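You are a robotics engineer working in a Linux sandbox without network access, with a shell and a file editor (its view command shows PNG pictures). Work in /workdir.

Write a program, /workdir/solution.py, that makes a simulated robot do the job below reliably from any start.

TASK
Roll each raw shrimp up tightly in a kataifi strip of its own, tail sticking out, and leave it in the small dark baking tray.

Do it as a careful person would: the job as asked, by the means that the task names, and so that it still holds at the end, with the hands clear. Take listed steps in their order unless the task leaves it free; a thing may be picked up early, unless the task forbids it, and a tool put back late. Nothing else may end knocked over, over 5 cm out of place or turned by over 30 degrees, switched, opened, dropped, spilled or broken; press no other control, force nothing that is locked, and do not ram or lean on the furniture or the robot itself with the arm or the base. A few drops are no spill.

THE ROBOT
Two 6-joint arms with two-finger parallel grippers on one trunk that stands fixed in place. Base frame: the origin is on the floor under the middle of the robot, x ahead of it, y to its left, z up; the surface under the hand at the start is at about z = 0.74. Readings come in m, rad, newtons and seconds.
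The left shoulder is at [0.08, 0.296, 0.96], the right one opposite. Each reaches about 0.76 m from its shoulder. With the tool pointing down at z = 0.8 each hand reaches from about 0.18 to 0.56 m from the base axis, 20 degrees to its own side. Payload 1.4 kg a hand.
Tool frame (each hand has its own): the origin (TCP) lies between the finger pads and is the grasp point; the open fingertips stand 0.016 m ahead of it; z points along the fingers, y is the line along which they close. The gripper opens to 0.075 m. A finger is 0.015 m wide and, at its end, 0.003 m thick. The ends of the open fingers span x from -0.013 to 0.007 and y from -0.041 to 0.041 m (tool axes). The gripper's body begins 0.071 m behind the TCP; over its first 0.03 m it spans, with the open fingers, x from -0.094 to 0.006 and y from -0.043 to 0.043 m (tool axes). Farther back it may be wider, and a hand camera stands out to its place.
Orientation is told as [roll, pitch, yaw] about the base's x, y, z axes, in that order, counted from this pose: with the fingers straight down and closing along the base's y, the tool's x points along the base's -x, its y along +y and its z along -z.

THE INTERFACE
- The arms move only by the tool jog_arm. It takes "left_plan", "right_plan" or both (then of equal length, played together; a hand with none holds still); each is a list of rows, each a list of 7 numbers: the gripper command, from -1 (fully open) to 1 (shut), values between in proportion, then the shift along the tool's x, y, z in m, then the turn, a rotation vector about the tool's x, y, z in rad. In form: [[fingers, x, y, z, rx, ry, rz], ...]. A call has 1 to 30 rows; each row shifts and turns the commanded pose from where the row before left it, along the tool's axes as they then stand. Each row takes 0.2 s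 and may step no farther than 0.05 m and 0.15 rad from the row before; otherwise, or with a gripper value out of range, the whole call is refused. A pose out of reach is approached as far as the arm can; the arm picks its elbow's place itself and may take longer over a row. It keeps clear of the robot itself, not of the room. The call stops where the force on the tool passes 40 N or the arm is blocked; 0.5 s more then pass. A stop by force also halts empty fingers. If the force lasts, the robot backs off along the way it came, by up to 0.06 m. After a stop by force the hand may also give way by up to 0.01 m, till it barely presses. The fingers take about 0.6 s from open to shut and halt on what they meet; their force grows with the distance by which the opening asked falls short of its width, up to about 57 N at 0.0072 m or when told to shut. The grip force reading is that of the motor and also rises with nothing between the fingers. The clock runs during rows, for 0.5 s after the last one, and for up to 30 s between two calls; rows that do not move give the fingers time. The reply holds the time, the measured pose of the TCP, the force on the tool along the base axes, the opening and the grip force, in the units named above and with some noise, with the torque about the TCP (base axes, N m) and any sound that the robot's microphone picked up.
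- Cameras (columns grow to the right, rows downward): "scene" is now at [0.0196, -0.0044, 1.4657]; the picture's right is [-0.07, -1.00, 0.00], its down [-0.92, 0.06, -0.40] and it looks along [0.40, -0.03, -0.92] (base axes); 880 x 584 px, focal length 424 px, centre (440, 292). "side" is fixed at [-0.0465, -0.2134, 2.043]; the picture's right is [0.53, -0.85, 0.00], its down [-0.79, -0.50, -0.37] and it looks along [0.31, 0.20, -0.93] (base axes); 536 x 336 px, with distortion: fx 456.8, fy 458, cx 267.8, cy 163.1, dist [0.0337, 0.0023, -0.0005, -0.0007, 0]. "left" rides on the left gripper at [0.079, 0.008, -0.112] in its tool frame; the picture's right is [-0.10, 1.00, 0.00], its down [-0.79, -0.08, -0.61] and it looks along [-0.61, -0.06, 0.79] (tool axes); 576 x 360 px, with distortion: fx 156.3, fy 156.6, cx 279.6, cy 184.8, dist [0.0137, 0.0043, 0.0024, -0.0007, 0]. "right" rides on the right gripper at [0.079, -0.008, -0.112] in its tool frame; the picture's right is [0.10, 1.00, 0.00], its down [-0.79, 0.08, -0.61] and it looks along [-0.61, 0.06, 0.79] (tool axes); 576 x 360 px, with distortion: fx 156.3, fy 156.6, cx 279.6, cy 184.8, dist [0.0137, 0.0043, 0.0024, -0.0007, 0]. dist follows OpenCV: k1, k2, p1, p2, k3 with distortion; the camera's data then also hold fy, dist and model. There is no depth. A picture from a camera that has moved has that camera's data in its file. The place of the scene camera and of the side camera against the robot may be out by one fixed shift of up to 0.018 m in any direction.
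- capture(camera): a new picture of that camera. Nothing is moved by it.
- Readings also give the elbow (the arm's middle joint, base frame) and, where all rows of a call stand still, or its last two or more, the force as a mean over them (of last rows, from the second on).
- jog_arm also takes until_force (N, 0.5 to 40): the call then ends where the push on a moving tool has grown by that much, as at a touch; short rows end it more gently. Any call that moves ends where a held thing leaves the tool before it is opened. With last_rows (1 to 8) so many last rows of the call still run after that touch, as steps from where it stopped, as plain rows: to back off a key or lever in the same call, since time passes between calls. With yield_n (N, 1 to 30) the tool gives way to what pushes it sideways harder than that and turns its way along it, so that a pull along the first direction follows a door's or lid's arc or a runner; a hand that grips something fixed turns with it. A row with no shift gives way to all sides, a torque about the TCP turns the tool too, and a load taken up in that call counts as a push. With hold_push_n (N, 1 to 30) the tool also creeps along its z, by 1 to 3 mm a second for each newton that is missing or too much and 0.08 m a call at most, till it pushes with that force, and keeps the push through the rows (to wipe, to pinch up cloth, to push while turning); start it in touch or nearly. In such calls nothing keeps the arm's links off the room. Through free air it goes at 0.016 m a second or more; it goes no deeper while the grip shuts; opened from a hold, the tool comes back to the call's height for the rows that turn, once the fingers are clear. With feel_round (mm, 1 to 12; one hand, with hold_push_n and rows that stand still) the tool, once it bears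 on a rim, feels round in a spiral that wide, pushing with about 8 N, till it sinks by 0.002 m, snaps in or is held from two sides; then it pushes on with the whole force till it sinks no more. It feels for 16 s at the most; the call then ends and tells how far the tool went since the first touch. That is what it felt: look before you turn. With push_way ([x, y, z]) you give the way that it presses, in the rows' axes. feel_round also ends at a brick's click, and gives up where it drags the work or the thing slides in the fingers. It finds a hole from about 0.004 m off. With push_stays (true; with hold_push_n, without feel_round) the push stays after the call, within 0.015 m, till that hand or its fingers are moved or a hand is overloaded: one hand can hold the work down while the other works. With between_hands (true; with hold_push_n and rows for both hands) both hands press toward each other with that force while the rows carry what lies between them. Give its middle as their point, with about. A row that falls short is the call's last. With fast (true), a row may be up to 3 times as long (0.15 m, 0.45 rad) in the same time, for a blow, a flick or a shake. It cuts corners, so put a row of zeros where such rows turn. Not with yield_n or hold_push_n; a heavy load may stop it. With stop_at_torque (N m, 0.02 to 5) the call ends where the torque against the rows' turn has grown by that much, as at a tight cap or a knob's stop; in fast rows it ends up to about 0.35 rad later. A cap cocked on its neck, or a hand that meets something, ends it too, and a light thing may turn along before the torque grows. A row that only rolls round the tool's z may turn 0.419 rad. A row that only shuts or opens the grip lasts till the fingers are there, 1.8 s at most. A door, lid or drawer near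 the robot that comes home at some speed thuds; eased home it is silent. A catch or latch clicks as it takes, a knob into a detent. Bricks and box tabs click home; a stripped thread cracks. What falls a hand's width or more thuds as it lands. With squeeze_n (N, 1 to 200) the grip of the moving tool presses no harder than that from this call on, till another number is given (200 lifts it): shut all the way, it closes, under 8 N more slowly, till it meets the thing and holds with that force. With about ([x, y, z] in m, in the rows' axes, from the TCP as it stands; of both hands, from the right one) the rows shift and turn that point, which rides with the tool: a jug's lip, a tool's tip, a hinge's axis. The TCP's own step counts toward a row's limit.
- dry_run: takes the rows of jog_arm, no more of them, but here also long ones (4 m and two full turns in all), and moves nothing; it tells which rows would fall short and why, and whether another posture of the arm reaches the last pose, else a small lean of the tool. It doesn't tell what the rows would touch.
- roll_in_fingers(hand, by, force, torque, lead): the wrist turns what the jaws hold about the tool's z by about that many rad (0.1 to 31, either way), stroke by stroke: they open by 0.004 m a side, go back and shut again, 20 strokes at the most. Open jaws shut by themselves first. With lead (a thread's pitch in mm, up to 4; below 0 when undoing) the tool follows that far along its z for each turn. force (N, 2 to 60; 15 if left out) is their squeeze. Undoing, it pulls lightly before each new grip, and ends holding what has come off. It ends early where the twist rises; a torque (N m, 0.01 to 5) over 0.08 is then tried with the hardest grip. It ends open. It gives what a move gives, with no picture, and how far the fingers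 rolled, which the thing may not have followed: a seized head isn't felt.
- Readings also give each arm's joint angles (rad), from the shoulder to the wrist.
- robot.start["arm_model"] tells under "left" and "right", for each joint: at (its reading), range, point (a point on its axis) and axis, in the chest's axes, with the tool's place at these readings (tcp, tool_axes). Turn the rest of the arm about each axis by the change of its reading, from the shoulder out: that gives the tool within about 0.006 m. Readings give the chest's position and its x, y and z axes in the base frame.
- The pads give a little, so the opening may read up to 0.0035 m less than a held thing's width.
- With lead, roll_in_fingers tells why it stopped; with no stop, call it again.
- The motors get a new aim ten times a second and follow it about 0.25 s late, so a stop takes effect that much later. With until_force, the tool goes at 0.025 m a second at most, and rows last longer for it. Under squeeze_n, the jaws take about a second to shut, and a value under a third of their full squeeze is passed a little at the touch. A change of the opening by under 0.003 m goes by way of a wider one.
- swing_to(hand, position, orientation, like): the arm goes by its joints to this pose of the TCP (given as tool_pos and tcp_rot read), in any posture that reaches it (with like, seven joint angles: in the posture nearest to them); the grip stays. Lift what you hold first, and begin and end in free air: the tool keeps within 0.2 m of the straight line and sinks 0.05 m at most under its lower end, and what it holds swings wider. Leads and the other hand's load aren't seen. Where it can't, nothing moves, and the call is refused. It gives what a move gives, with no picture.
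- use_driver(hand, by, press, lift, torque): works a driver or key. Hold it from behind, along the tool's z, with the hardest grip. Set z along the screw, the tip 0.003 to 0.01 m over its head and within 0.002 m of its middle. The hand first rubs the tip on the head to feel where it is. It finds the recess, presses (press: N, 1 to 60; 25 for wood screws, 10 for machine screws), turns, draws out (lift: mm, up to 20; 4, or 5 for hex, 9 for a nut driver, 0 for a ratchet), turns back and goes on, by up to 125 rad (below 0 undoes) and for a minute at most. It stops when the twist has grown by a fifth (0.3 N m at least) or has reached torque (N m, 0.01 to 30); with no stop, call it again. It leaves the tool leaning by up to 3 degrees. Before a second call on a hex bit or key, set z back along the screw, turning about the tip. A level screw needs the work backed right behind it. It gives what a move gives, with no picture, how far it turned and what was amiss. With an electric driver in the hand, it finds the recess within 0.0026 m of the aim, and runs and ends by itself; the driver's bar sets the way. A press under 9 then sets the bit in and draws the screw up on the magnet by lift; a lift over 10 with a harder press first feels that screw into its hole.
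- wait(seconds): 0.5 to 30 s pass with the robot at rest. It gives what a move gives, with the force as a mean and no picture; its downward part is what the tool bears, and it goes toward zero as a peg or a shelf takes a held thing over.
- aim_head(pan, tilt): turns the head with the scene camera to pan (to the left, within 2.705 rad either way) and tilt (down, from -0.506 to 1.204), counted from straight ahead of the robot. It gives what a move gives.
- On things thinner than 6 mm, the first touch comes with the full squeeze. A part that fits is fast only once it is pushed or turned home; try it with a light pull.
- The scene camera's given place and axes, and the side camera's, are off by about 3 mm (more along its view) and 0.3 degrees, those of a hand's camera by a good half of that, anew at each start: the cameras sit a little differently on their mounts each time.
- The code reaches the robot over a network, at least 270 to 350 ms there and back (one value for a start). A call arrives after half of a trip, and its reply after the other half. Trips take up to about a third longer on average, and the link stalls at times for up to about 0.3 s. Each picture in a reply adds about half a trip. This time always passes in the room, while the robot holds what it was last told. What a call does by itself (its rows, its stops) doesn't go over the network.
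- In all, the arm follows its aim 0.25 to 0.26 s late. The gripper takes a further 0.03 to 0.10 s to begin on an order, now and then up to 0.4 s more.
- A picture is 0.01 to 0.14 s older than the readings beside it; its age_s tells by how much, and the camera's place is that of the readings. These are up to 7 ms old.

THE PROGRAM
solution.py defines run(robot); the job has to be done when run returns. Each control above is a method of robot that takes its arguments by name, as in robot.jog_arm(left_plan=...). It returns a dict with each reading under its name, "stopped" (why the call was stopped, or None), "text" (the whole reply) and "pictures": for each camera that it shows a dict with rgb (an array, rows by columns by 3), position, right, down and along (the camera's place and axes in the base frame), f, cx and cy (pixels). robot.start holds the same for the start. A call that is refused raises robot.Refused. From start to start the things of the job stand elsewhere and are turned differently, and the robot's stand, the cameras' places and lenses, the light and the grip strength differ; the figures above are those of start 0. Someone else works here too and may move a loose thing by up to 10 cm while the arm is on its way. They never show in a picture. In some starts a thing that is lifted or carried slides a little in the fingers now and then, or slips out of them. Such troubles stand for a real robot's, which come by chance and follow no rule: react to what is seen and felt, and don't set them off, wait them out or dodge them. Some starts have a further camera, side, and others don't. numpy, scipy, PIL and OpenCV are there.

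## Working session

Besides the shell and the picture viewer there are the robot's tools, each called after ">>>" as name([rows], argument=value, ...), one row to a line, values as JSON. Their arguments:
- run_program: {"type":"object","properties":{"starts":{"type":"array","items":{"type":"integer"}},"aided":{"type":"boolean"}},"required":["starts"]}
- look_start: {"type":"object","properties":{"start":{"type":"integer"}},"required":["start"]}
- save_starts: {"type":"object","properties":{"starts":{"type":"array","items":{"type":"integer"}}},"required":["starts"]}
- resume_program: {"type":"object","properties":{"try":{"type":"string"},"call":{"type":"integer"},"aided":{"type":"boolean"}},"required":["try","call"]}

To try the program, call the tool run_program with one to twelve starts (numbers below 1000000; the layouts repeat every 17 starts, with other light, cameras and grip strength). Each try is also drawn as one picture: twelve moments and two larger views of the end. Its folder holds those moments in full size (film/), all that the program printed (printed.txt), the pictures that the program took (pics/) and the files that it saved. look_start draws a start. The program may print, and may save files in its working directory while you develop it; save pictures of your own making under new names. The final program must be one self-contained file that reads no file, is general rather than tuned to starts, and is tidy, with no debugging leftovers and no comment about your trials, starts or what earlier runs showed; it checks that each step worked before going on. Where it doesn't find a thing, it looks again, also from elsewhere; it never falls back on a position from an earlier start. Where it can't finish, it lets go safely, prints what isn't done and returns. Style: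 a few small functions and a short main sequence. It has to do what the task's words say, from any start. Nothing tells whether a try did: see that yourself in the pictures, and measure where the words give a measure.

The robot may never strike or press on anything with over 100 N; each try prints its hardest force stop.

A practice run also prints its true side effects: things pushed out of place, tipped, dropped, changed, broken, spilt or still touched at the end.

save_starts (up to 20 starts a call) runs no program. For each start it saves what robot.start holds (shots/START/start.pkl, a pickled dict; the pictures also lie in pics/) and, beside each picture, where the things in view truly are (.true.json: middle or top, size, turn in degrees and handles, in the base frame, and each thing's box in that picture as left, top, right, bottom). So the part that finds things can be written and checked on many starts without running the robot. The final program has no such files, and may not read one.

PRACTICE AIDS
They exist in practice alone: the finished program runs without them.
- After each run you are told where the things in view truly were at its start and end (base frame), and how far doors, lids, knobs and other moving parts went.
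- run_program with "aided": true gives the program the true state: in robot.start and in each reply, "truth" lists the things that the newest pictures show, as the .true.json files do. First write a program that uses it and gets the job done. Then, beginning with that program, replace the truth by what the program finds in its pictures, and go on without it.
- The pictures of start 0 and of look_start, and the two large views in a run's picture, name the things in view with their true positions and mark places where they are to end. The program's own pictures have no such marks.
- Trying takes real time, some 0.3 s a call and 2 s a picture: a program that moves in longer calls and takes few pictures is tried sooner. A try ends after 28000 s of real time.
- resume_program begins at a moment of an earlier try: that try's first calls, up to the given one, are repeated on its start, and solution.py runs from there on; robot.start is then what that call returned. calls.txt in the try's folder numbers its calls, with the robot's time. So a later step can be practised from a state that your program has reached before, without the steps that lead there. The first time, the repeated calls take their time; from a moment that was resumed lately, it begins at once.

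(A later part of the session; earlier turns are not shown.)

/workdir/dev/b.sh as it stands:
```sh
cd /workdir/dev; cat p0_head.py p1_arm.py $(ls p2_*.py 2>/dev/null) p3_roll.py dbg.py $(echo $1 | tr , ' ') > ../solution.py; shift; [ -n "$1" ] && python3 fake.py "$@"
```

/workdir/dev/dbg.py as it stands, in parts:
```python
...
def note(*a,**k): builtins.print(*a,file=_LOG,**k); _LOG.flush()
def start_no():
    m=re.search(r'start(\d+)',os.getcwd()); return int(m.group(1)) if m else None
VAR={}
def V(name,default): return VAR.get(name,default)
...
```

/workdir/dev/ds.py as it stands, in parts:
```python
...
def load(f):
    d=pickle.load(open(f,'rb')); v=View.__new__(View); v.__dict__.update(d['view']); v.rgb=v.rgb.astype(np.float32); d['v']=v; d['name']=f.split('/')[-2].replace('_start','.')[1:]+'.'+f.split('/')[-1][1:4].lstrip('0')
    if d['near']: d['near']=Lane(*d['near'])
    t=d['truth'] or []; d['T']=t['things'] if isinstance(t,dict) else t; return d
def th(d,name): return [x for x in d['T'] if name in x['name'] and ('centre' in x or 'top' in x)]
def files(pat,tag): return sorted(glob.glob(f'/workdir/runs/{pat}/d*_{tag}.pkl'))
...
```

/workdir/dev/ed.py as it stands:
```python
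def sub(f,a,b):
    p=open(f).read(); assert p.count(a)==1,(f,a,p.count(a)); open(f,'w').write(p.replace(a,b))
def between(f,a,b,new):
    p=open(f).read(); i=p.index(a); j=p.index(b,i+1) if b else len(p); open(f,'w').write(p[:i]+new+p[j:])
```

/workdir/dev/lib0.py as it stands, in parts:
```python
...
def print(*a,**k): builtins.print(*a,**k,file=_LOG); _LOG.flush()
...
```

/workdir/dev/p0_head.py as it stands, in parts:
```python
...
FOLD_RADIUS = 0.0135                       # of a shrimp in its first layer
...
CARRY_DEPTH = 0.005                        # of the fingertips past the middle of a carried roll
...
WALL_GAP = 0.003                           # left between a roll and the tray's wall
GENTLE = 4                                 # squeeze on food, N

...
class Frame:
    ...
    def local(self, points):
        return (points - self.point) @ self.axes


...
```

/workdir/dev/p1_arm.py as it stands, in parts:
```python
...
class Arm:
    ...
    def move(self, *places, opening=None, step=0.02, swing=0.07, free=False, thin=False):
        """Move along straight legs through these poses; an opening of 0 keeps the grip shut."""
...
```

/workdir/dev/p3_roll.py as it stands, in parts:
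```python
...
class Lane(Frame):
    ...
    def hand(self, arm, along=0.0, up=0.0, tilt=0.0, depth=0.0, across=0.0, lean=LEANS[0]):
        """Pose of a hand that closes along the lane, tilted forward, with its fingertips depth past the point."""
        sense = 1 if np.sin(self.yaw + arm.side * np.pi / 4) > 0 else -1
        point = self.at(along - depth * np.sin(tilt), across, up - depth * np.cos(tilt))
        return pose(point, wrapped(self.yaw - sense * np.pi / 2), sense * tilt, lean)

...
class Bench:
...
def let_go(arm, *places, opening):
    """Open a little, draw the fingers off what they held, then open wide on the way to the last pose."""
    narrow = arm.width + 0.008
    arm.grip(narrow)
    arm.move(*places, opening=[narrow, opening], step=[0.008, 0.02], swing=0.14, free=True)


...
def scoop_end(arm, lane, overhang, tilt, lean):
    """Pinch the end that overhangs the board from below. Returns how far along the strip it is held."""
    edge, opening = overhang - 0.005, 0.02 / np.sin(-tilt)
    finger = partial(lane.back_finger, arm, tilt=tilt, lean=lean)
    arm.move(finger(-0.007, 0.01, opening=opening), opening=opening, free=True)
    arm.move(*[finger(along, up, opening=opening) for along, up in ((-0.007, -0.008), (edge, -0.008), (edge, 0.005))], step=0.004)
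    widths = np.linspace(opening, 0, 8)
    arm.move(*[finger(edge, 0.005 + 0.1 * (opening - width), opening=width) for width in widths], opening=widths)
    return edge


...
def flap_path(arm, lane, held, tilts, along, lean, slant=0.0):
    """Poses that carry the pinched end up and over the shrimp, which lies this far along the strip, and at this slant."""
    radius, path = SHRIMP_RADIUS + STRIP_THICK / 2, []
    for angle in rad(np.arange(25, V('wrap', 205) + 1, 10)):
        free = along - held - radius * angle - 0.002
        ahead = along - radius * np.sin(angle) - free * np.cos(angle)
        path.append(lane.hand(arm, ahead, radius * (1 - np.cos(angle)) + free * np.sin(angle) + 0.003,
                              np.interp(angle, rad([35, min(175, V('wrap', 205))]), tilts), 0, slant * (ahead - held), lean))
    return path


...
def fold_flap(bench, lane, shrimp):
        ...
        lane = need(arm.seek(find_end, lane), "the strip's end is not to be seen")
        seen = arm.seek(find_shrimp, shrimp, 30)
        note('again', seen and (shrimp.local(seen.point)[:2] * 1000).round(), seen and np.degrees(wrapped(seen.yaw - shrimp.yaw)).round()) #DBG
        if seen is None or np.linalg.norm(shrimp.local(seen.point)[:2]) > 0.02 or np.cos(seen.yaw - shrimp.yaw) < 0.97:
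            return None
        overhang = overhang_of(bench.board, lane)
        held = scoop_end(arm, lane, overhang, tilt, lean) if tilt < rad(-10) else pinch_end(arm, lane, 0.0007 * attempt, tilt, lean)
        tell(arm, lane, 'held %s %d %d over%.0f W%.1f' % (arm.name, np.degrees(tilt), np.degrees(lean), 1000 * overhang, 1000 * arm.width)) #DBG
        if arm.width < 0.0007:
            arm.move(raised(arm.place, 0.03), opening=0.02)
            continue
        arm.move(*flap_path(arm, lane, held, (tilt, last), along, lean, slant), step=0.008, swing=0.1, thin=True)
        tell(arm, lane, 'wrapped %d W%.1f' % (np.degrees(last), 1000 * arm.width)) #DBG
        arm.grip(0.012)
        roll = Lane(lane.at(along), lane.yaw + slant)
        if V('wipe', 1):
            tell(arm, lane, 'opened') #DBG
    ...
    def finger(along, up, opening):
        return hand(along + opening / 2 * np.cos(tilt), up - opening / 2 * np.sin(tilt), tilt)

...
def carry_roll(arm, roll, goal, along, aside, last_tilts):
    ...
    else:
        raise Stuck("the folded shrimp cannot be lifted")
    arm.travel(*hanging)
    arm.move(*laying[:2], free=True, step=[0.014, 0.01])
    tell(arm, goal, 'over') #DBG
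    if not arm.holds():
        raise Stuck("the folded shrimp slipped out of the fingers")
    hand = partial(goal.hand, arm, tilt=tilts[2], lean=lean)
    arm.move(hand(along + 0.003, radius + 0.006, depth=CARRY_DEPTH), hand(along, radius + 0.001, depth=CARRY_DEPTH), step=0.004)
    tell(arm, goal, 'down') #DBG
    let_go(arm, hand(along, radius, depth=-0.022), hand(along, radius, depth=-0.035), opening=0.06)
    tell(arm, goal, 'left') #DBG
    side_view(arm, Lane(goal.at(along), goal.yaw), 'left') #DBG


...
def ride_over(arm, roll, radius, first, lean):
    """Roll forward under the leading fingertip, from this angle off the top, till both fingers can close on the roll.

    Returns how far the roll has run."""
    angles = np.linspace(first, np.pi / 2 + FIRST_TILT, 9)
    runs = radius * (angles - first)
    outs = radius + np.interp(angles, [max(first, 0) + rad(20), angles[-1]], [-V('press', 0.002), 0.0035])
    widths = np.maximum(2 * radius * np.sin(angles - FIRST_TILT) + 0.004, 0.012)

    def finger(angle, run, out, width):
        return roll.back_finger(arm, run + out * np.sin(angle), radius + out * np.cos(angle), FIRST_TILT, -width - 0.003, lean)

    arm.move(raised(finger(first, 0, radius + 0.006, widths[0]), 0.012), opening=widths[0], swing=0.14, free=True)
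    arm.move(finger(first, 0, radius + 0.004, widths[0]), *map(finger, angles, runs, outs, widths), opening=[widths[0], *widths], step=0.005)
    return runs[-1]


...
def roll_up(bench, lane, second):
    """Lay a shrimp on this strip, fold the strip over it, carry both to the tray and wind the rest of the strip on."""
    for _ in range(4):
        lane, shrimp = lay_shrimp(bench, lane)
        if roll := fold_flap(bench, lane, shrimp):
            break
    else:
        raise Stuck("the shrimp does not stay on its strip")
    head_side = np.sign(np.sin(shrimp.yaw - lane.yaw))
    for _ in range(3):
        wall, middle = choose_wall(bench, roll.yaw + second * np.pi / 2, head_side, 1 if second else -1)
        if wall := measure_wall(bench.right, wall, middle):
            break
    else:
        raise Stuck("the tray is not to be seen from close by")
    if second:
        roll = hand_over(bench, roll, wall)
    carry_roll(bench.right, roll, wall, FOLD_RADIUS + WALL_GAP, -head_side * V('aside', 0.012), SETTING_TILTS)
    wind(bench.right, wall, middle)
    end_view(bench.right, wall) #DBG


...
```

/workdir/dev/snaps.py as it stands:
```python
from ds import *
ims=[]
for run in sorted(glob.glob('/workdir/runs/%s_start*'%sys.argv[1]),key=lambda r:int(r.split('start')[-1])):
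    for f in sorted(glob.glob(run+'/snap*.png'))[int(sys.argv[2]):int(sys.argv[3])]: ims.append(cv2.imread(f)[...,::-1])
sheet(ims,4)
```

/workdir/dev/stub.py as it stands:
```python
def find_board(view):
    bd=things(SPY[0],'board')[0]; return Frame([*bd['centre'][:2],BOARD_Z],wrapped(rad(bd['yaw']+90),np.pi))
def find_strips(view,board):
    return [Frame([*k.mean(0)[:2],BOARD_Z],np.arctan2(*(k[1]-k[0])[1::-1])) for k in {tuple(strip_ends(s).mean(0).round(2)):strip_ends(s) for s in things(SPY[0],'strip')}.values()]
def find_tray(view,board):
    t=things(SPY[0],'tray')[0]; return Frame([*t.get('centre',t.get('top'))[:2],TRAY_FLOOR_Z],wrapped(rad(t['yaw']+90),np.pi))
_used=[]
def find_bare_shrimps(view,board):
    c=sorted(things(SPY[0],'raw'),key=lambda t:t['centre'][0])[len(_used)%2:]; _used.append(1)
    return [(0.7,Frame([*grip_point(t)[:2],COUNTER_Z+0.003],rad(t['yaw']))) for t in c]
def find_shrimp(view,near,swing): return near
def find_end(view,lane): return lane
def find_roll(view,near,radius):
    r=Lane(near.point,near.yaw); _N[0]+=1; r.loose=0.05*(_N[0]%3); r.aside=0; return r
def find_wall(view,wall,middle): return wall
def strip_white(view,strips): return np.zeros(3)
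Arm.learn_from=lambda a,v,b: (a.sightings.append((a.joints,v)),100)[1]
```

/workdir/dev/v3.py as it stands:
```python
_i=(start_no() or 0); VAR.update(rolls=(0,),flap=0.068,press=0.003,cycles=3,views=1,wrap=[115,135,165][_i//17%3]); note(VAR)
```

View /workdir/v/a.png

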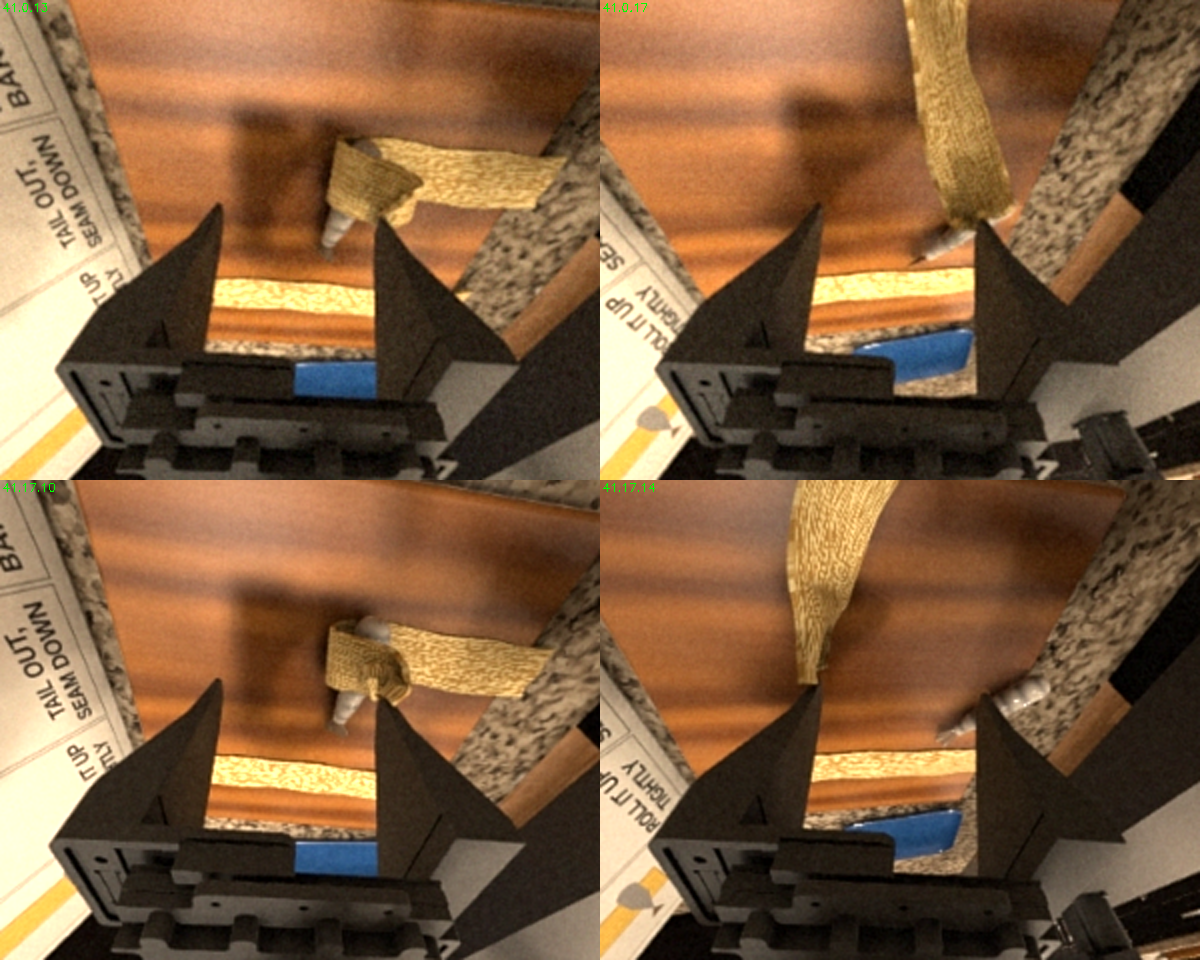

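```bash
cd /workdir/runs; for s in 36 37 3 34 35 20; do echo == $s; grep -A12 '^down' 041_start$s/log.txt | grep -v 'STUCK\|^lean' | cut -c1-100; done; cd ../dev; python3 snaps.py 041 1 2
```

```text
== 36
down w26 tip12,15 s4,-11,17 y-5 a332 r16 o10 L150,-13,12
left w60 tip39,41 s-7,-9,13 y-4 a292 r20 o8 L159,-15,12
c w-8 s15,6 l165 r13.5 T g17 z13 a292 L159,12 i9 o-1 y5
  rode 22 w30 tip23,13 s7,-17,13 y-8 a278 r19 o7 L142,-12,5
  back w26 tip20,16 s10,-13,17 y-1 a316 r19 o7 L146,-10,13
c w+0 s14,5 l162 r14.3 T g18 z13 a289 L153,14 i9 o-17 y-3
  rode 23 w32 tip25,14 s7,-20,13 y-3 a328 r11 o9 L132,-7,15
  back w25 tip19,16 s12,-15,16 y-2 a13 r12 o8 L130,-5,1
c w+1 s4,3 l149 r14.1 T g15 z13 a316 L142,1 i7 o-22 y-6
  rode 23 w32 tip31,18 s26,-18,16 y7 a35 r14 o6 L124,-1,1
  back w24 tip15,17 s4,-18,14 y3 a103 r14 o2 L107,-8,1
== 37
down w27 tip11,16 s19,13,21 y0 a311 r14 o1 L148,5,18
left w60 tip39,42 s10,12,17 y2 a273 r18 o2 L155,6,19
c w-8 s12,-1 l165 r13.5 T g17 z13 a273 L155,15 i-2 o-1 y2
  rode 22 w31 tip22,15 s24,13,17 y12 a282 r16 o3 L140,3,19
  back w25 tip18,18 s23,15,20 y6 a312 r17 o5 L141,-0,14
c w-2 s16,3 l148 r13.9 T g18 z13 a277 L146,10 i-4 o11 y4
  rode 22 w32 tip21,15 s22,14,17 y5 a269 r24 o9 L132,-5,10
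  back w25 tip17,18 s22,18,21 y3 a296 r21 o10 L132,3,5
c w+5 s7,3 l134 r13.6 T g15 z17 a295 L131,1 i-9 o1 y3
  rode 22 w32 tip23,14 s25,14,21 y-1 a323 r13 o13 L109,4,5
  back w26 tip19,17 s27,17,21 y0 a37 r14 o12 L105,5,5
== 3
down w25 tip10,15 s14,10,18 y4 a265 r17 o4 L157,6,17
left w60 tip39,41 s7,8,16 y3 a249 r17 o3 L161,8,18
c w-5 s6,-8 l175 r13.5 T g15 z13 a249 L161,15 i-2 o1 y4
  rode 22 w29 tip22,15 s17,17,16 y23 a283 r17 o1 L144,4,20
  back w25 tip19,17 s19,13,21 y9 a312 r19 o5 L145,-2,16
c w+0 s10,5 l158 r14.8 T g20 z15 a298 L149,12 i-2 o10 y3
  rode 24 w34 tip25,15 s20,12,18 y6 a254 r16 o1 L130,-4,17
  back w25 tip18,18 s20,16,21 y0 a319 r15 o-1 L139,-5,5
c w+0 s7,0 l151 r13.9 T g18 z15 a295 L145,1 i1 o5 y1
  rode 22 w32 tip24,13 s18,18,21 y3 a329 r15 o-0 L126,-5,4
  back w25 tip17,16 s23,19,21 y2 a33 r13 o-1 L118,-7,4
== 34
down w26 tip10,15 s20,-3,17 y-3 a324 r17 o8 L141,-6,14
left w60 tip39,40 s11,-3,13 y-4 a276 r20 o8 L150,-6,14
c w-7 s9,2 l160 r13.5 T g18 z13 a276 L150,14 i9 o5 y4
  rode 22 w31 tip23,13 s25,-7,13 y-4 a282 r17 o7 L129,-6,13
  back w25 tip17,16 s26,-2,14 y0 a342 r12 o8 L139,-10,10
c w-1 s7,5 l159 r13.4 T g16 z13 a296 L150,9 i8 o-17 y-3
  rode 22 w31 tip22,14 s25,-8,14 y-4 a307 r13 o8 L128,-8,9
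  back w26 tip17,15 s28,-5,14 y-6 a19 r12 o10 L129,-6,6
c w-1 s27,-2 l127 r13.9 T g33 z14 a45 L123,6 i9 o10 y7
  rode 22 w32 tip23,14 s28,-1,12 y-4 a119 r16 o8 L102,-8,7
  back w27 tip19,17 s27,-1,15 y-6 a181 r16 o8 L92,-6,6
== 35
down w25 tip14,14 s23,15,19 y0 a348 r17 o9 L144,-9,9
left w60 tip39,40 s16,14,13 y3 a313 r14 o9 L149,-8,7
c w-1 s5,13 l158 r13.5 T g15 z12 a313 L149,6 i8 o-16 y-2
  rode 22 w31 tip25,13 s27,2,15 y-6 a56 r12 o9 L126,-9,6
  back w26 tip20,14 s31,11,19 y-5 a102 r13 o9 L113,-3,4
c w-1 s19,-5 l120 r14.1 T g21 z14 a88 L120,2 i8 o-8 y-2
  rode 23 w32 tip22,13 s22,17,15 y-1 a80 r12 o4 L115,-6,4
  back w28 tip21,15 s31,11,19 y-2 a130 r13 o6 L110,-4,4
c w+0 s19,-2 l116 r14.4 T g25 z13 a109 L112,2 i4 o-7 y-1
  rode 23 w32 tip26,14 s27,12,14 y-5 a174 r17 o4 L92,-4,4
  back w27 tip20,15 s27,10,17 y-5 a242 r14 o4 L78,-5,4
== 20
down w25 tip11,16 s27,8,20 y0 a334 r13 o0 L158,-1,15
left w60 tip38,41 s22,7,16 y3 a299 r14 o1 L162,0,17
c w-8 s13,-5 l170 r13.5 T g17 z13 a299 L162,14 i-1 o8 y3
  rode 22 w31 tip23,14 s33,12,19 y6 a24 r12 o-0 L143,-2,17
  back w25 tip17,17 s33,11,18 y2 a88 r13 o-0 L128,-8,5
c w-1 s12,-3 l131 r13.4 T g18 z15 a88 L130,2 i-0 o10 y1
  rode 22 w31 tip24,15 s38,16,16 y3 a161 r15 o1 L108,-8,5
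  back w28 tip17,17 s34,17,16 y-3 a215 r13 o0 L95,-13,5
c w+0 s13,2 l97 r14.8 T g19 z13 a204 L96,2 i-2 o11 y-1
  rode 24 w33 tip25,16 s36,15,17 y8 a283 r13 o2 L76,-13,5
  back w29 tip19,19 s32,17,21 y6 a355 r14 o3 L60,-12,5
```

View /workdir/v/a.png

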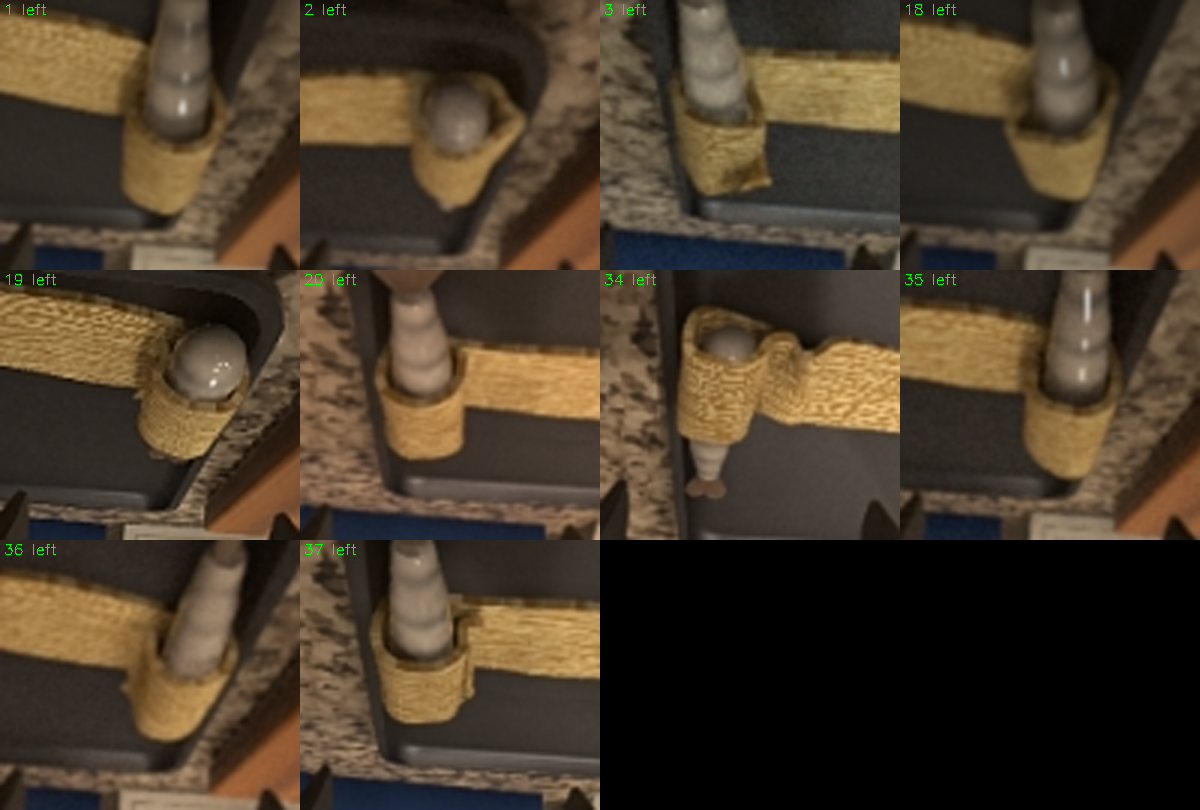

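```bash
cd /workdir/dev; python3 - <<'E'
from ds import *
for s in (3,20,34,36,37,19,1):
    o=[]; first=None
    for f in files('041_start%d'%s,'wall'):
        d=load(f); t=th(d,'tray')[0]; c=np.array(t.get('centre',t.get('top'))); n=d['near']
        if first is None: first=c; n0=n
        o.append('T%+.0f S%+.0f'%(1000*(c-first)@n0.axes[:,0],1000*n0.local(d['found'][0])[0]) if d['found'] else 'none')
    print(s,o,np.degrees(n0.yaw).round())
E
grep -h 'tray floor\|^carry\|^over\|^down' ../runs/041_start{3,20,37,1}/log.txt | cut -c1-80
```

```text
3 ['T+0 S+4', 'T-3 S-0', 'T-8 S-5', 'T-9 S-5', 'T-9 S-4'] 90.0
20 ['T+0 S-6', 'T+0 S-5', 'T-6 S-13', 'T-7 S-14', 'T-7 S-14'] 90.0
34 ['T+0 S+3', 'T+0 S+4', 'T-7 S-3', 'T-6 S-4', 'T-7 S-5'] 90.0
36 ['T+0 S-2', 'T+0 S+1', 'T-5 S-7', 'T-5 S-7', 'T-5 S-6'] -90.0
37 ['T+0 S+0', 'T+0 S+1', 'T-6 S-7', 'T-8 S-9', 'T-4 S-4'] 90.0
19 ['T+0 S-8', 'T+1 S-3', 'T-3 S-7', 'T-3 S-18', 'T-3 S-6'] -90.0
1 ['T+0 S-4', 'T+1 S-1', 'T+1 S-3', 'T+1 S-3', 'T+1 S-3'] -90.0
tray floor -3.0
carry right [-5.  0. 42. 10.] floor -1.4
over w25 tip33,24 s36,11,27 y4 a266 r16 o4 L154,3,0
down w25 tip10,15 s14,10,18 y4 a265 r17 o4 L157,6,17
tray floor -3.4
carry right [-5.  0. 42. 10.] floor -1.7
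over w25 tip31,24 s46,9,27 y0 a331 r13 o0 L152,-2,1
down w25 tip11,16 s27,8,20 y0 a334 r13 o0 L158,-1,15
tray floor -3.6
carry right [-5.  0. 42. 10.] floor -0.8
over w28 tip32,23 s40,15,26 y-2 a320 r14 o0 L143,-1,4
down w27 tip11,16 s19,13,21 y0 a311 r14 o1 L148,5,18
tray floor -1.6
carry right [-15.   0.  42.  10.] floor 0.9
over w26 tip31,24 s28,5,29 y-4 a338 r17 o12 L140,-28,13
down w26 tip12,14 s9,5,20 y-4 a338 r16 o13 L145,-27,6
```

```bash
cd /workdir/dev; python3 - <<'E'
from ed import *
sub('p3_roll.py','''    widths = np.linspace(opening, 0, 8)
    arm.move(*[finger(edge,''','''    widths = np.linspace(opening, PINCH, 8)
    arm.move(*[finger(edge,''')
sub('p3_roll.py','''    widths = np.linspace(opening, 0, 8)
    arm.move(*[finger(0.014''','''    widths = np.linspace(opening, PINCH, 7)
    arm.move(*[finger(0.014''')
sub('p3_roll.py','if arm.width < 0.0007:','if arm.width < PINCH + 0.0003:')
sub('p0_head.py','GENTLE = 4 ','PINCH = 0.0012                             # opening that holds the strip without cutting into it\nGENTLE = 4 ')
sub('p3_roll.py','''    arm.move(hand(along + 0.003, radius + 0.006, depth=CARRY_DEPTH), hand(along, radius + 0.001, depth=CARRY_DEPTH), step=0.004)
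''','''    up = radius + V('drop', 0.007)
    arm.move(hand(along + 0.004, up + 0.004, depth=CARRY_DEPTH), hand(along, up, depth=CARRY_DEPTH), step=0.004)
''')
sub('p3_roll.py','let_go(arm, hand(along, radius, depth=-0.022), hand(along, radius, depth=-0.035), opening=0.06)','let_go(arm, hand(along, up, depth=-0.018), hand(along, radius, depth=-0.035), opening=0.06)')
sub('p3_roll.py','wall, FOLD_RADIUS + WALL_GAP, -head_side',"wall, FOLD_RADIUS + V('flush', 0), -head_side")
sub('p3_roll.py',"V('wrap', 205) + 1","V('wrap', 135) + 1")
sub('p3_roll.py',"min(175, V('wrap', 205))","V('wrap', 135)")
sub('p3_roll.py',"V('press', 0.002)","V('press', 0.003)")
open('v3.py','w').write('''_i=(start_no() or 0); VAR.update(rolls=(0,),flap=0.069,cycles=8,flush=[0,-0.003][_i//17%2]); note(VAR)
''')
E
sh b.sh v3.py,stub.py 0 1 | cut -c1-300; sh b.sh v3.py
```

```text
Not done: the strip's end cannot be folded over the shrimp
== 0 time 132 way -1 t48|held R -5 5 over-215 W12|held R -5 5 over-215 W12|held R -5 5 over-215 W12|held R -5 5 over-215 W12|held R -5 5 over-215 W12|STUCK the strip's end cannot be folded over the shrimp  
Not done: the strip's end cannot be folded over the shrimp
== 1 time 170 way 1 t50|held R -40 5 over17 W12|held R -40 5 over17 W12|held R -40 5 over17 W12|held R -40 5 over17 W12|held R -40 5 over17 W12|STUCK the strip's end cannot be folded over the shrimp  
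```

>>> run_program(starts=[0,3,4,8,2,7,17,20,22,26,19,28], aided=true)

```text
start 0: the program ran to its end; ended at 356 s after 198 calls; force stops 0; side effects: none; picture: runs/042_start0/film.png
truly, at the start (base frame, m): small dark baking tray top [0.34, -0.235, 0.744], turned -90.0 degrees; buttered kataifi strip middle [0.333, 0.093, 0.763], its own corners [[0.219, 0.114, 0.761], [0.218, 0.074, 0.761], [0.449, 0.074, 0.763], [0.449, 0.109, 0.763]], 100% lying open; buttered kataifi strip middle [0.331, -0.037, 0.763], its own corners [[0.216, -0.017, 0.761], [0.217, -0.054, 0.761], [0.445, -0.058, 0.763], [0.448, -0.019, 0.763]], 100% lying open; straightened raw shrimp middle [0.297, 0.328, 0.755], turned -34.0 degrees; straightened raw shrimp middle [0.473, 0.328, 0.75], turned -76.0 degrees; pastry board middle [0.363, 0.027, 0.751], turned -91.0 degrees; blue shrimp dish middle [0.289, 0.304, 0.746], turned -83.0 degrees; small dark baking tray middle [0.34, -0.235, 0.747], turned -90.0 degrees; recipe leaflet middle [0.612, 0.05, 0.873], turned -89.0 degrees
truly, at the end (base frame, m): small dark baking tray top [0.34, -0.24, 0.744], turned -89.0 degrees; buttered kataifi strip middle [0.333, 0.093, 0.763], its own corners [[0.219, 0.114, 0.761], [0.218, 0.074, 0.761], [0.449, 0.074, 0.763], [0.449, 0.109, 0.763]], 100% lying open; buttered kataifi strip middle [0.301, -0.301, 0.76], its own corners [[0.319, -0.284, 0.745], [0.282, -0.289, 0.745], [0.277, -0.31, 0.771], [0.316, -0.304, 0.772]], 21% lying open; straightened raw shrimp middle [0.324, -0.297, 0.761], turned -177.0 degrees; straightened raw shrimp middle [0.473, 0.328, 0.75], turned -76.0 degrees; blue shrimp dish middle [0.289, 0.304, 0.746], turned -83.0 degrees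; small dark baking tray middle [0.34, -0.24, 0.747], turned -89.0 degrees; sealed dough carton middle [0.6, -0.328, 0.765], turned -94.0 degrees; pastry board middle [0.363, 0.027, 0.751], turned -91.0 degrees

start 3: the program ran to its end; ended at 400 s after 215 calls; force stops 0; side effects: none; picture: runs/042_start3/film.png
truly, at the start (base frame, m): small dark baking tray top [0.39, -0.235, 0.744], turned -90.0 degrees; buttered kataifi strip middle [0.331, 0.101, 0.763], its own corners [[0.218, 0.131, 0.761], [0.214, 0.091, 0.761], [0.445, 0.074, 0.763], [0.448, 0.109, 0.763]], 100% lying open; buttered kataifi strip middle [0.319, -0.028, 0.763], its own corners [[0.206, 0.001, 0.761], [0.204, -0.036, 0.761], [0.431, -0.057, 0.763], [0.437, -0.018, 0.763]], 100% lying open; straightened raw shrimp middle [0.261, 0.316, 0.755], turned 139.0 degrees; straightened raw shrimp middle [0.376, 0.314, 0.755], turned 96.0 degrees; pastry board middle [0.356, 0.033, 0.751], turned -95.0 degrees; blue shrimp dish middle [0.304, 0.334, 0.746], turned -88.0 degrees; small dark baking tray middle [0.39, -0.235, 0.747], turned -90.0 degrees; recipe leaflet middle [0.666, 0.046, 0.873], turned -91.0 degrees
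truly, at the end (base frame, m): small dark baking tray top [0.39, -0.236, 0.744], turned -90.0 degrees; buttered kataifi strip middle [0.331, 0.101, 0.763], its own corners [[0.218, 0.131, 0.761], [0.214, 0.091, 0.761], [0.445, 0.074, 0.763], [0.448, 0.109, 0.763]], 100% lying open; buttered kataifi strip middle [0.351, -0.299, 0.76], its own corners [[0.38, -0.275, 0.745], [0.343, -0.278, 0.745], [0.325, -0.314, 0.758], [0.364, -0.307, 0.763]], 28% lying open; straightened raw shrimp middle [0.332, -0.302, 0.766], turned 11.0 degrees; straightened raw shrimp middle [0.376, 0.314, 0.755], turned 96.0 degrees; blue shrimp dish middle [0.304, 0.334, 0.746], turned -88.0 degrees; small dark baking tray middle [0.39, -0.236, 0.747], turned -90.0 degrees; sealed dough carton middle [0.65, -0.328, 0.765], turned -94.0 degrees; pastry board middle [0.356, 0.033, 0.751], turned -95.0 degrees

start 4: the program ran to its end; ended at 375 s after 197 calls; force stops 0; side effects: none; picture: runs/042_start4/film.png
truly, at the start (base frame, m): small dark baking tray top [0.39, -0.285, 0.744], turned -90.0 degrees; buttered kataifi strip middle [0.345, 0.072, 0.763], its own corners [[0.231, 0.097, 0.761], [0.229, 0.057, 0.761], [0.459, 0.049, 0.763], [0.461, 0.085, 0.763]], 100% lying open; buttered kataifi strip middle [0.338, -0.058, 0.763], its own corners [[0.224, -0.033, 0.761], [0.224, -0.071, 0.761], [0.451, -0.082, 0.763], [0.455, -0.043, 0.763]], 100% lying open; straightened raw shrimp middle [0.513, 0.231, 0.75], turned 90.0 degrees; straightened raw shrimp middle [0.391, 0.283, 0.755], turned -66.0 degrees; pastry board middle [0.372, 0.005, 0.751], turned -93.0 degrees; blue shrimp dish middle [0.383, 0.312, 0.746], turned -96.0 degrees; small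 dark baking tray middle [0.39, -0.285, 0.747], turned -90.0 degrees; recipe leaflet middle [0.655, 0.033, 0.873], turned -91.0 degrees
truly, at the end (base frame, m): small dark baking tray top [0.389, -0.288, 0.744], turned -89.0 degrees; buttered kataifi strip middle [0.345, 0.072, 0.763], its own corners [[0.231, 0.097, 0.761], [0.229, 0.057, 0.761], [0.459, 0.049, 0.763], [0.461, 0.085, 0.763]], 100% lying open; buttered kataifi strip middle [0.323, -0.352, 0.76], its own corners [[0.341, -0.355, 0.745], [0.305, -0.361, 0.745], [0.299, -0.35, 0.773], [0.338, -0.349, 0.77]], 24% lying open; straightened raw shrimp middle [0.513, 0.231, 0.75], turned 90.0 degrees; straightened raw shrimp middle [0.34, -0.347, 0.758], turned 180.0 degrees; blue shrimp dish middle [0.383, 0.312, 0.746], turned -96.0 degrees; small dark baking tray middle [0.389, -0.288, 0.747], turned -89.0 degrees; pastry board middle [0.372, 0.005, 0.751], turned -93.0 degrees; sealed dough carton middle [0.65, -0.378, 0.765], turned -94.0 degrees

start 8: the program ran to its end; ended at 377 s after 207 calls; force stops 0; side effects: none; picture: runs/042_start8/film.png
truly, at the start (base frame, m): small dark baking tray top [0.39, -0.335, 0.744], turned -90.0 degrees; buttered kataifi strip middle [0.368, -0.009, 0.763], its own corners [[0.252, 0.006, 0.761], [0.253, -0.034, 0.761], [0.484, -0.023, 0.763], [0.483, 0.013, 0.763]], 100% lying open; buttered kataifi strip middle [0.372, -0.139, 0.763], its own corners [[0.256, -0.125, 0.761], [0.259, -0.162, 0.761], [0.487, -0.154, 0.763], [0.487, -0.115, 0.763]], 100% lying open; straightened raw shrimp middle [0.335, 0.216, 0.755], turned 37.0 degrees; straightened raw shrimp middle [0.461, 0.174, 0.75], turned -122.0 degrees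; blue shrimp dish middle [0.314, 0.199, 0.746], turned -84.0 degrees; pastry board middle [0.401, -0.073, 0.751], turned -88.0 degrees; small dark baking tray middle [0.39, -0.335, 0.747], turned -90.0 degrees; recipe leaflet middle [0.656, -0.032, 0.873], turned -88.0 degrees
truly, at the end (base frame, m): small dark baking tray top [0.39, -0.336, 0.744], turned -90.0 degrees; buttered kataifi strip middle [0.368, -0.01, 0.763], its own corners [[0.252, 0.006, 0.761], [0.253, -0.034, 0.761], [0.484, -0.023, 0.763], [0.483, 0.013, 0.763]], 100% lying open; buttered kataifi strip middle [0.356, -0.397, 0.759], its own corners [[0.382, -0.375, 0.745], [0.346, -0.381, 0.745], [0.328, -0.412, 0.759], [0.366, -0.406, 0.766]], 26% lying open; straightened raw shrimp middle [0.335, 0.216, 0.755], turned 37.0 degrees; straightened raw shrimp middle [0.33, -0.397, 0.762], turned 4.0 degrees; blue shrimp dish middle [0.314, 0.199, 0.746], turned -84.0 degrees; small dark baking tray middle [0.39, -0.336, 0.747], turned -90.0 degrees; sealed dough carton middle [0.65, -0.428, 0.765], turned -94.0 degrees; pastry board middle [0.401, -0.073, 0.751], turned -88.0 degrees

start 2: the program ran to its end; ended at 354 s after 190 calls; force stops 0; side effects: none; picture: runs/042_start2/film.png
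truly, at the start (base frame, m): small dark baking tray top [0.49, -0.385, 0.744], turned -90.0 degrees; buttered kataifi strip middle [0.463, -0.051, 0.763], its own corners [[0.349, -0.026, 0.761], [0.347, -0.066, 0.761], [0.577, -0.074, 0.763], [0.579, -0.038, 0.763]], 100% lying open; buttered kataifi strip middle [0.457, -0.181, 0.763], its own corners [[0.342, -0.156, 0.761], [0.342, -0.194, 0.761], [0.569, -0.205, 0.763], [0.573, -0.166, 0.763]], 100% lying open; straightened raw shrimp middle [0.664, 0.167, 0.75], turned -136.0 degrees; straightened raw shrimp middle [0.418, 0.185, 0.755], turned 17.0 degrees; blue shrimp dish middle [0.434, 0.151, 0.746], turned -98.0 degrees; pastry board middle [0.491, -0.117, 0.751], turned -93.0 degrees; small dark baking tray middle [0.49, -0.385, 0.747], turned -90.0 degrees
truly, at the end (base frame, m): small dark baking tray top [0.49, -0.386, 0.744], turned -90.0 degrees; buttered kataifi strip middle [0.463, -0.051, 0.763], its own corners [[0.349, -0.026, 0.761], [0.347, -0.066, 0.761], [0.577, -0.074, 0.763], [0.579, -0.038, 0.763]], 100% lying open; buttered kataifi strip middle [0.429, -0.32, 0.761], its own corners [[0.45, -0.304, 0.767], [0.413, -0.313, 0.767], [0.4, -0.325, 0.745], [0.439, -0.326, 0.745]], 23% lying open; straightened raw shrimp middle [0.453, -0.319, 0.76], turned -168.0 degrees; straightened raw shrimp middle [0.418, 0.185, 0.755], turned 17.0 degrees; small dark baking tray middle [0.49, -0.386, 0.747], turned -90.0 degrees; blue shrimp dish middle [0.434, 0.151, 0.746], turned -98.0 degrees; pastry board middle [0.491, -0.117, 0.751], turned -93.0 degrees

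start 7: the program ran to its end; ended at 349 s after 189 calls; force stops 0; side effects: none; picture: runs/042_start7/film.png
truly, at the start (base frame, m): small dark baking tray top [0.49, -0.385, 0.744], turned -90.0 degrees; buttered kataifi strip middle [0.439, -0.016, 0.763], its own corners [[0.325, 0.013, 0.761], [0.322, -0.027, 0.761], [0.552, -0.042, 0.763], [0.555, -0.006, 0.763]], 100% lying open; buttered kataifi strip middle [0.428, -0.145, 0.763], its own corners [[0.314, -0.117, 0.761], [0.314, -0.154, 0.761], [0.54, -0.172, 0.763], [0.545, -0.134, 0.763]], 100% lying open; straightened raw shrimp middle [0.498, 0.246, 0.756], turned -158.0 degrees; straightened raw shrimp middle [0.368, 0.177, 0.75], turned 135.0 degrees; pastry board middle [0.464, -0.083, 0.751], turned -95.0 degrees; blue shrimp dish middle [0.529, 0.192, 0.746], turned -85.0 degrees; small dark baking tray middle [0.49, -0.385, 0.747], turned -90.0 degrees
truly, at the end (base frame, m): small dark baking tray top [0.489, -0.386, 0.744], turned -90.0 degrees; buttered kataifi strip middle [0.439, -0.016, 0.763], its own corners [[0.325, 0.013, 0.761], [0.322, -0.027, 0.761], [0.552, -0.042, 0.763], [0.555, -0.006, 0.763]], 100% lying open; buttered kataifi strip middle [0.431, -0.321, 0.761], its own corners [[0.455, -0.314, 0.768], [0.417, -0.31, 0.763], [0.402, -0.325, 0.745], [0.441, -0.329, 0.745]], 24% lying open; straightened raw shrimp middle [0.498, 0.246, 0.756], turned -158.0 degrees; straightened raw shrimp middle [0.454, -0.322, 0.761], turned -175.0 degrees; small dark baking tray middle [0.489, -0.386, 0.747], turned -90.0 degrees; blue shrimp dish middle [0.529, 0.192, 0.746], turned -85.0 degrees; pastry board middle [0.464, -0.083, 0.751], turned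 -95.0 degrees

start 17: the program ran to its end; ended at 347 s after 185 calls; force stops 0; side effects: none; picture: runs/042_start17/film.png
truly, at the start (base frame, m): small dark baking tray top [0.34, -0.235, 0.744], turned -90.0 degrees; buttered kataifi strip middle [0.333, 0.093, 0.763], its own corners [[0.219, 0.114, 0.761], [0.218, 0.074, 0.761], [0.449, 0.074, 0.763], [0.449, 0.109, 0.763]], 100% lying open; buttered kataifi strip middle [0.331, -0.037, 0.763], its own corners [[0.216, -0.017, 0.761], [0.217, -0.054, 0.761], [0.445, -0.058, 0.763], [0.448, -0.019, 0.763]], 100% lying open; straightened raw shrimp middle [0.297, 0.328, 0.755], turned -34.0 degrees; straightened raw shrimp middle [0.473, 0.328, 0.75], turned -76.0 degrees; pastry board middle [0.363, 0.027, 0.751], turned -91.0 degrees; blue shrimp dish middle [0.289, 0.304, 0.746], turned -83.0 degrees; small dark baking tray middle [0.34, -0.235, 0.747], turned -90.0 degrees; recipe leaflet middle [0.612, 0.05, 0.873], turned -89.0 degrees
truly, at the end (base frame, m): small dark baking tray top [0.34, -0.238, 0.744], turned -89.0 degrees; buttered kataifi strip middle [0.333, 0.093, 0.763], its own corners [[0.219, 0.114, 0.761], [0.218, 0.074, 0.761], [0.449, 0.074, 0.763], [0.449, 0.109, 0.763]], 100% lying open; buttered kataifi strip middle [0.297, -0.293, 0.76], its own corners [[0.31, -0.29, 0.745], [0.274, -0.299, 0.745], [0.274, -0.286, 0.775], [0.3, -0.306, 0.76]], 26% lying open; straightened raw shrimp middle [0.318, -0.291, 0.759], turned 172.0 degrees; straightened raw shrimp middle [0.473, 0.328, 0.75], turned -76.0 degrees; blue shrimp dish middle [0.289, 0.304, 0.746], turned -83.0 degrees; small dark baking tray middle [0.34, -0.238, 0.747], turned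 -89.0 degrees; sealed dough carton middle [0.6, -0.328, 0.765], turned -94.0 degrees; pastry board middle [0.363, 0.027, 0.751], turned -91.0 degrees

start 20: the program ran to its end; ended at 331 s after 179 calls; force stops 0; side effects: none; picture: runs/042_start20/film.png
truly, at the start (base frame, m): small dark baking tray top [0.39, -0.235, 0.744], turned -90.0 degrees; buttered kataifi strip middle [0.331, 0.101, 0.763], its own corners [[0.218, 0.131, 0.761], [0.214, 0.091, 0.761], [0.445, 0.074, 0.763], [0.448, 0.109, 0.763]], 100% lying open; buttered kataifi strip middle [0.319, -0.028, 0.763], its own corners [[0.206, 0.001, 0.761], [0.204, -0.036, 0.761], [0.431, -0.057, 0.763], [0.437, -0.018, 0.763]], 100% lying open; straightened raw shrimp middle [0.261, 0.316, 0.755], turned 139.0 degrees; straightened raw shrimp middle [0.376, 0.314, 0.755], turned 96.0 degrees; pastry board middle [0.356, 0.033, 0.751], turned -95.0 degrees; blue shrimp dish middle [0.304, 0.334, 0.746], turned -88.0 degrees; small dark baking tray middle [0.39, -0.235, 0.747], turned -90.0 degrees; recipe leaflet middle [0.666, 0.046, 0.873], turned -91.0 degrees
truly, at the end (base frame, m): small dark baking tray top [0.39, -0.236, 0.744], turned -90.0 degrees; buttered kataifi strip middle [0.331, 0.101, 0.763], its own corners [[0.218, 0.131, 0.761], [0.214, 0.091, 0.761], [0.445, 0.074, 0.763], [0.448, 0.109, 0.763]], 100% lying open; buttered kataifi strip middle [0.36, -0.303, 0.761], its own corners [[0.378, -0.29, 0.745], [0.341, -0.293, 0.746], [0.344, -0.308, 0.771], [0.383, -0.306, 0.773]], 21% lying open; straightened raw shrimp middle [0.343, -0.301, 0.763], turned 3.0 degrees; straightened raw shrimp middle [0.376, 0.314, 0.755], turned 96.0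 degrees; blue shrimp dish middle [0.304, 0.334, 0.746], turned -88.0 degrees; small dark baking tray middle [0.39, -0.236, 0.747], turned -90.0 degrees; pastry board middle [0.356, 0.033, 0.751], turned -95.0 degrees; sealed dough carton middle [0.65, -0.328, 0.765], turned -94.0 degrees

start 22: the program ran to its end; ended at 355 s after 199 calls; force stops 0; side effects: none; picture: runs/042_start22/film.png
truly, at the start (base frame, m): small dark baking tray top [0.44, -0.335, 0.744], turned -90.0 degrees; buttered kataifi strip middle [0.381, 0.023, 0.763], its own corners [[0.271, 0.061, 0.761], [0.264, 0.022, 0.761], [0.492, -0.013, 0.763], [0.498, 0.023, 0.763]], 100% lying open; buttered kataifi strip middle [0.36, -0.105, 0.763], its own corners [[0.249, -0.067, 0.761], [0.245, -0.104, 0.761], [0.469, -0.142, 0.763], [0.477, -0.104, 0.763]], 100% lying open; straightened raw shrimp middle [0.41, 0.221, 0.755], turned -42.0 degrees; straightened raw shrimp middle [0.53, 0.255, 0.75], turned 73.0 degrees; blue shrimp dish middle [0.367, 0.244, 0.746], turned -90.0 degrees; pastry board middle [0.401, -0.046, 0.751], turned -100.0 degrees; small dark baking tray middle [0.44, -0.335, 0.747], turned -90.0 degrees; recipe leaflet middle [0.713, 0.026, 0.873], turned -89.0 degrees
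truly, at the end (base frame, m): small dark baking tray top [0.44, -0.335, 0.744], turned -90.0 degrees; buttered kataifi strip middle [0.381, 0.023, 0.763], its own corners [[0.271, 0.061, 0.761], [0.264, 0.022, 0.761], [0.492, -0.013, 0.763], [0.498, 0.023, 0.763]], 100% lying open; buttered kataifi strip middle [0.401, -0.399, 0.759], its own corners [[0.417, -0.376, 0.745], [0.38, -0.379, 0.745], [0.385, -0.409, 0.763], [0.424, -0.407, 0.765]], 22% lying open; straightened raw shrimp middle [0.41, 0.221, 0.755], turned -42.0 degrees; straightened raw shrimp middle [0.372, -0.399, 0.762], turned 2.0 degrees; blue shrimp dish middle [0.367, 0.244, 0.746], turned -90.0 degrees; small dark baking tray middle [0.44, -0.335, 0.747], turned -90.0 degrees; pastry board middle [0.401, -0.046, 0.751], turned -100.0 degrees

start 26: the program ran to its end; ended at 397 s after 211 calls; force stops 0; side effects: none; picture: runs/042_start26/film.png
truly, at the start (base frame, m): small dark baking tray top [0.39, -0.335, 0.744], turned -90.0 degrees; buttered kataifi strip middle [0.373, -0.002, 0.763], its own corners [[0.257, 0.017, 0.761], [0.257, -0.024, 0.761], [0.488, -0.018, 0.763], [0.488, 0.018, 0.763]], 100% lying open; buttered kataifi strip middle [0.374, -0.132, 0.763], its own corners [[0.258, -0.114, 0.761], [0.26, -0.151, 0.761], [0.487, -0.149, 0.763], [0.489, -0.11, 0.763]], 100% lying open; straightened raw shrimp middle [0.265, 0.213, 0.75], turned 89.0 degrees; straightened raw shrimp middle [0.537, 0.231, 0.75], turned 84.0 degrees; blue shrimp dish middle [0.39, 0.22, 0.746], turned -90.0 degrees; pastry board middle [0.404, -0.067, 0.751], turned -90.0 degrees; small dark baking tray middle [0.39, -0.335, 0.747], turned -90.0 degrees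; recipe leaflet middle [0.656, -0.063, 0.873], turned -91.0 degrees
truly, at the end (base frame, m): small dark baking tray top [0.39, -0.339, 0.744], turned -90.0 degrees; buttered kataifi strip middle [0.373, -0.002, 0.763], its own corners [[0.257, 0.017, 0.761], [0.257, -0.024, 0.761], [0.488, -0.018, 0.763], [0.488, 0.018, 0.763]], 100% lying open; buttered kataifi strip middle [0.346, -0.405, 0.762], its own corners [[0.373, -0.416, 0.749], [0.336, -0.413, 0.745], [0.329, -0.399, 0.771], [0.366, -0.398, 0.768]], 22% lying open; straightened raw shrimp middle [0.265, 0.213, 0.75], turned 89.0 degrees; straightened raw shrimp middle [0.314, -0.404, 0.76], turned 3.0 degrees; small dark baking tray middle [0.39, -0.339, 0.747], turned -90.0 degrees; blue shrimp dish middle [0.39, 0.22, 0.746], turned -90.0 degrees; sealed dough carton middle [0.65, -0.428, 0.765], turned -94.0 degrees; pastry board middle [0.404, -0.067, 0.751], turned -90.0 degrees

start 19: the program ran to its end; ended at 351 s after 193 calls; force stops 0; side effects: none; picture: runs/042_start19/film.png
truly, at the start (base frame, m): small dark baking tray top [0.49, -0.385, 0.744], turned -90.0 degrees; buttered kataifi strip middle [0.463, -0.051, 0.763], its own corners [[0.349, -0.026, 0.761], [0.347, -0.066, 0.761], [0.577, -0.074, 0.763], [0.579, -0.038, 0.763]], 100% lying open; buttered kataifi strip middle [0.457, -0.181, 0.763], its own corners [[0.342, -0.156, 0.761], [0.342, -0.194, 0.761], [0.569, -0.205, 0.763], [0.573, -0.166, 0.763]], 100% lying open; straightened raw shrimp middle [0.664, 0.167, 0.75], turned -136.0 degrees; straightened raw shrimp middle [0.418, 0.185, 0.755], turned 17.0 degrees; blue shrimp dish middle [0.434, 0.151, 0.746], turned -98.0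 degrees; pastry board middle [0.491, -0.117, 0.751], turned -93.0 degrees; small dark baking tray middle [0.49, -0.385, 0.747], turned -90.0 degrees; recipe leaflet middle [0.76, -0.115, 0.873], turned -88.0 degrees
truly, at the end (base frame, m): small dark baking tray top [0.489, -0.384, 0.744], turned -90.0 degrees; buttered kataifi strip middle [0.463, -0.051, 0.763], its own corners [[0.349, -0.026, 0.761], [0.347, -0.066, 0.761], [0.577, -0.074, 0.763], [0.579, -0.038, 0.763]], 100% lying open; buttered kataifi strip middle [0.425, -0.322, 0.759], its own corners [[0.45, -0.303, 0.758], [0.414, -0.313, 0.759], [0.391, -0.337, 0.747], [0.429, -0.338, 0.748]], 30% lying open; straightened raw shrimp middle [0.449, -0.322, 0.759], turned -171.0 degrees; straightened raw shrimp middle [0.418, 0.185, 0.755], turned 17.0 degrees; blue shrimp dish middle [0.434, 0.151, 0.746], turned -98.0 degrees; small dark baking tray middle [0.489, -0.384, 0.747], turned -90.0 degrees

start 28: the program ran to its end; ended at 368 s after 198 calls; force stops 0; side effects: none; picture: runs/042_start28/film.png
truly, at the start (base frame, m): small dark baking tray top [0.44, -0.335, 0.744], turned -90.0 degrees; buttered kataifi strip middle [0.388, -0.001, 0.763], its own corners [[0.272, -0.003, 0.761], [0.279, -0.042, 0.761], [0.505, 0.002, 0.763], [0.499, 0.038, 0.763]], 100% lying open; buttered kataifi strip middle [0.411, -0.129, 0.763], its own corners [[0.294, -0.131, 0.761], [0.303, -0.167, 0.761], [0.526, -0.127, 0.763], [0.522, -0.089, 0.763]], 100% lying open; straightened raw shrimp middle [0.29, 0.175, 0.75], turned -66.0 degrees; straightened raw shrimp middle [0.424, 0.272, 0.755], turned 19.0 degrees; blue shrimp dish middle [0.443, 0.225, 0.746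], turned -90.0 degrees; pastry board middle [0.43, -0.06, 0.751], turned -80.0 degrees; small dark baking tray middle [0.44, -0.335, 0.747], turned -90.0 degrees
truly, at the end (base frame, m): small dark baking tray top [0.44, -0.338, 0.744], turned -90.0 degrees; buttered kataifi strip middle [0.388, -0.001, 0.763], its own corners [[0.272, -0.003, 0.761], [0.279, -0.042, 0.761], [0.505, 0.002, 0.763], [0.499, 0.038, 0.763]], 100% lying open; buttered kataifi strip middle [0.408, -0.269, 0.762], its own corners [[0.434, -0.264, 0.755], [0.399, -0.279, 0.751], [0.383, -0.281, 0.745], [0.422, -0.289, 0.745]], 22% lying open; straightened raw shrimp middle [0.391, -0.268, 0.762], turned -2.0 degrees; straightened raw shrimp middle [0.424, 0.272, 0.755], turned 19.0 degrees; small dark baking tray middle [0.44, -0.338, 0.747], turned -90.0 degrees; blue shrimp dish middle [0.443, 0.225, 0.746], turned -90.0 degrees; pastry board middle [0.43, -0.06, 0.751], turned -80.0 degrees
```

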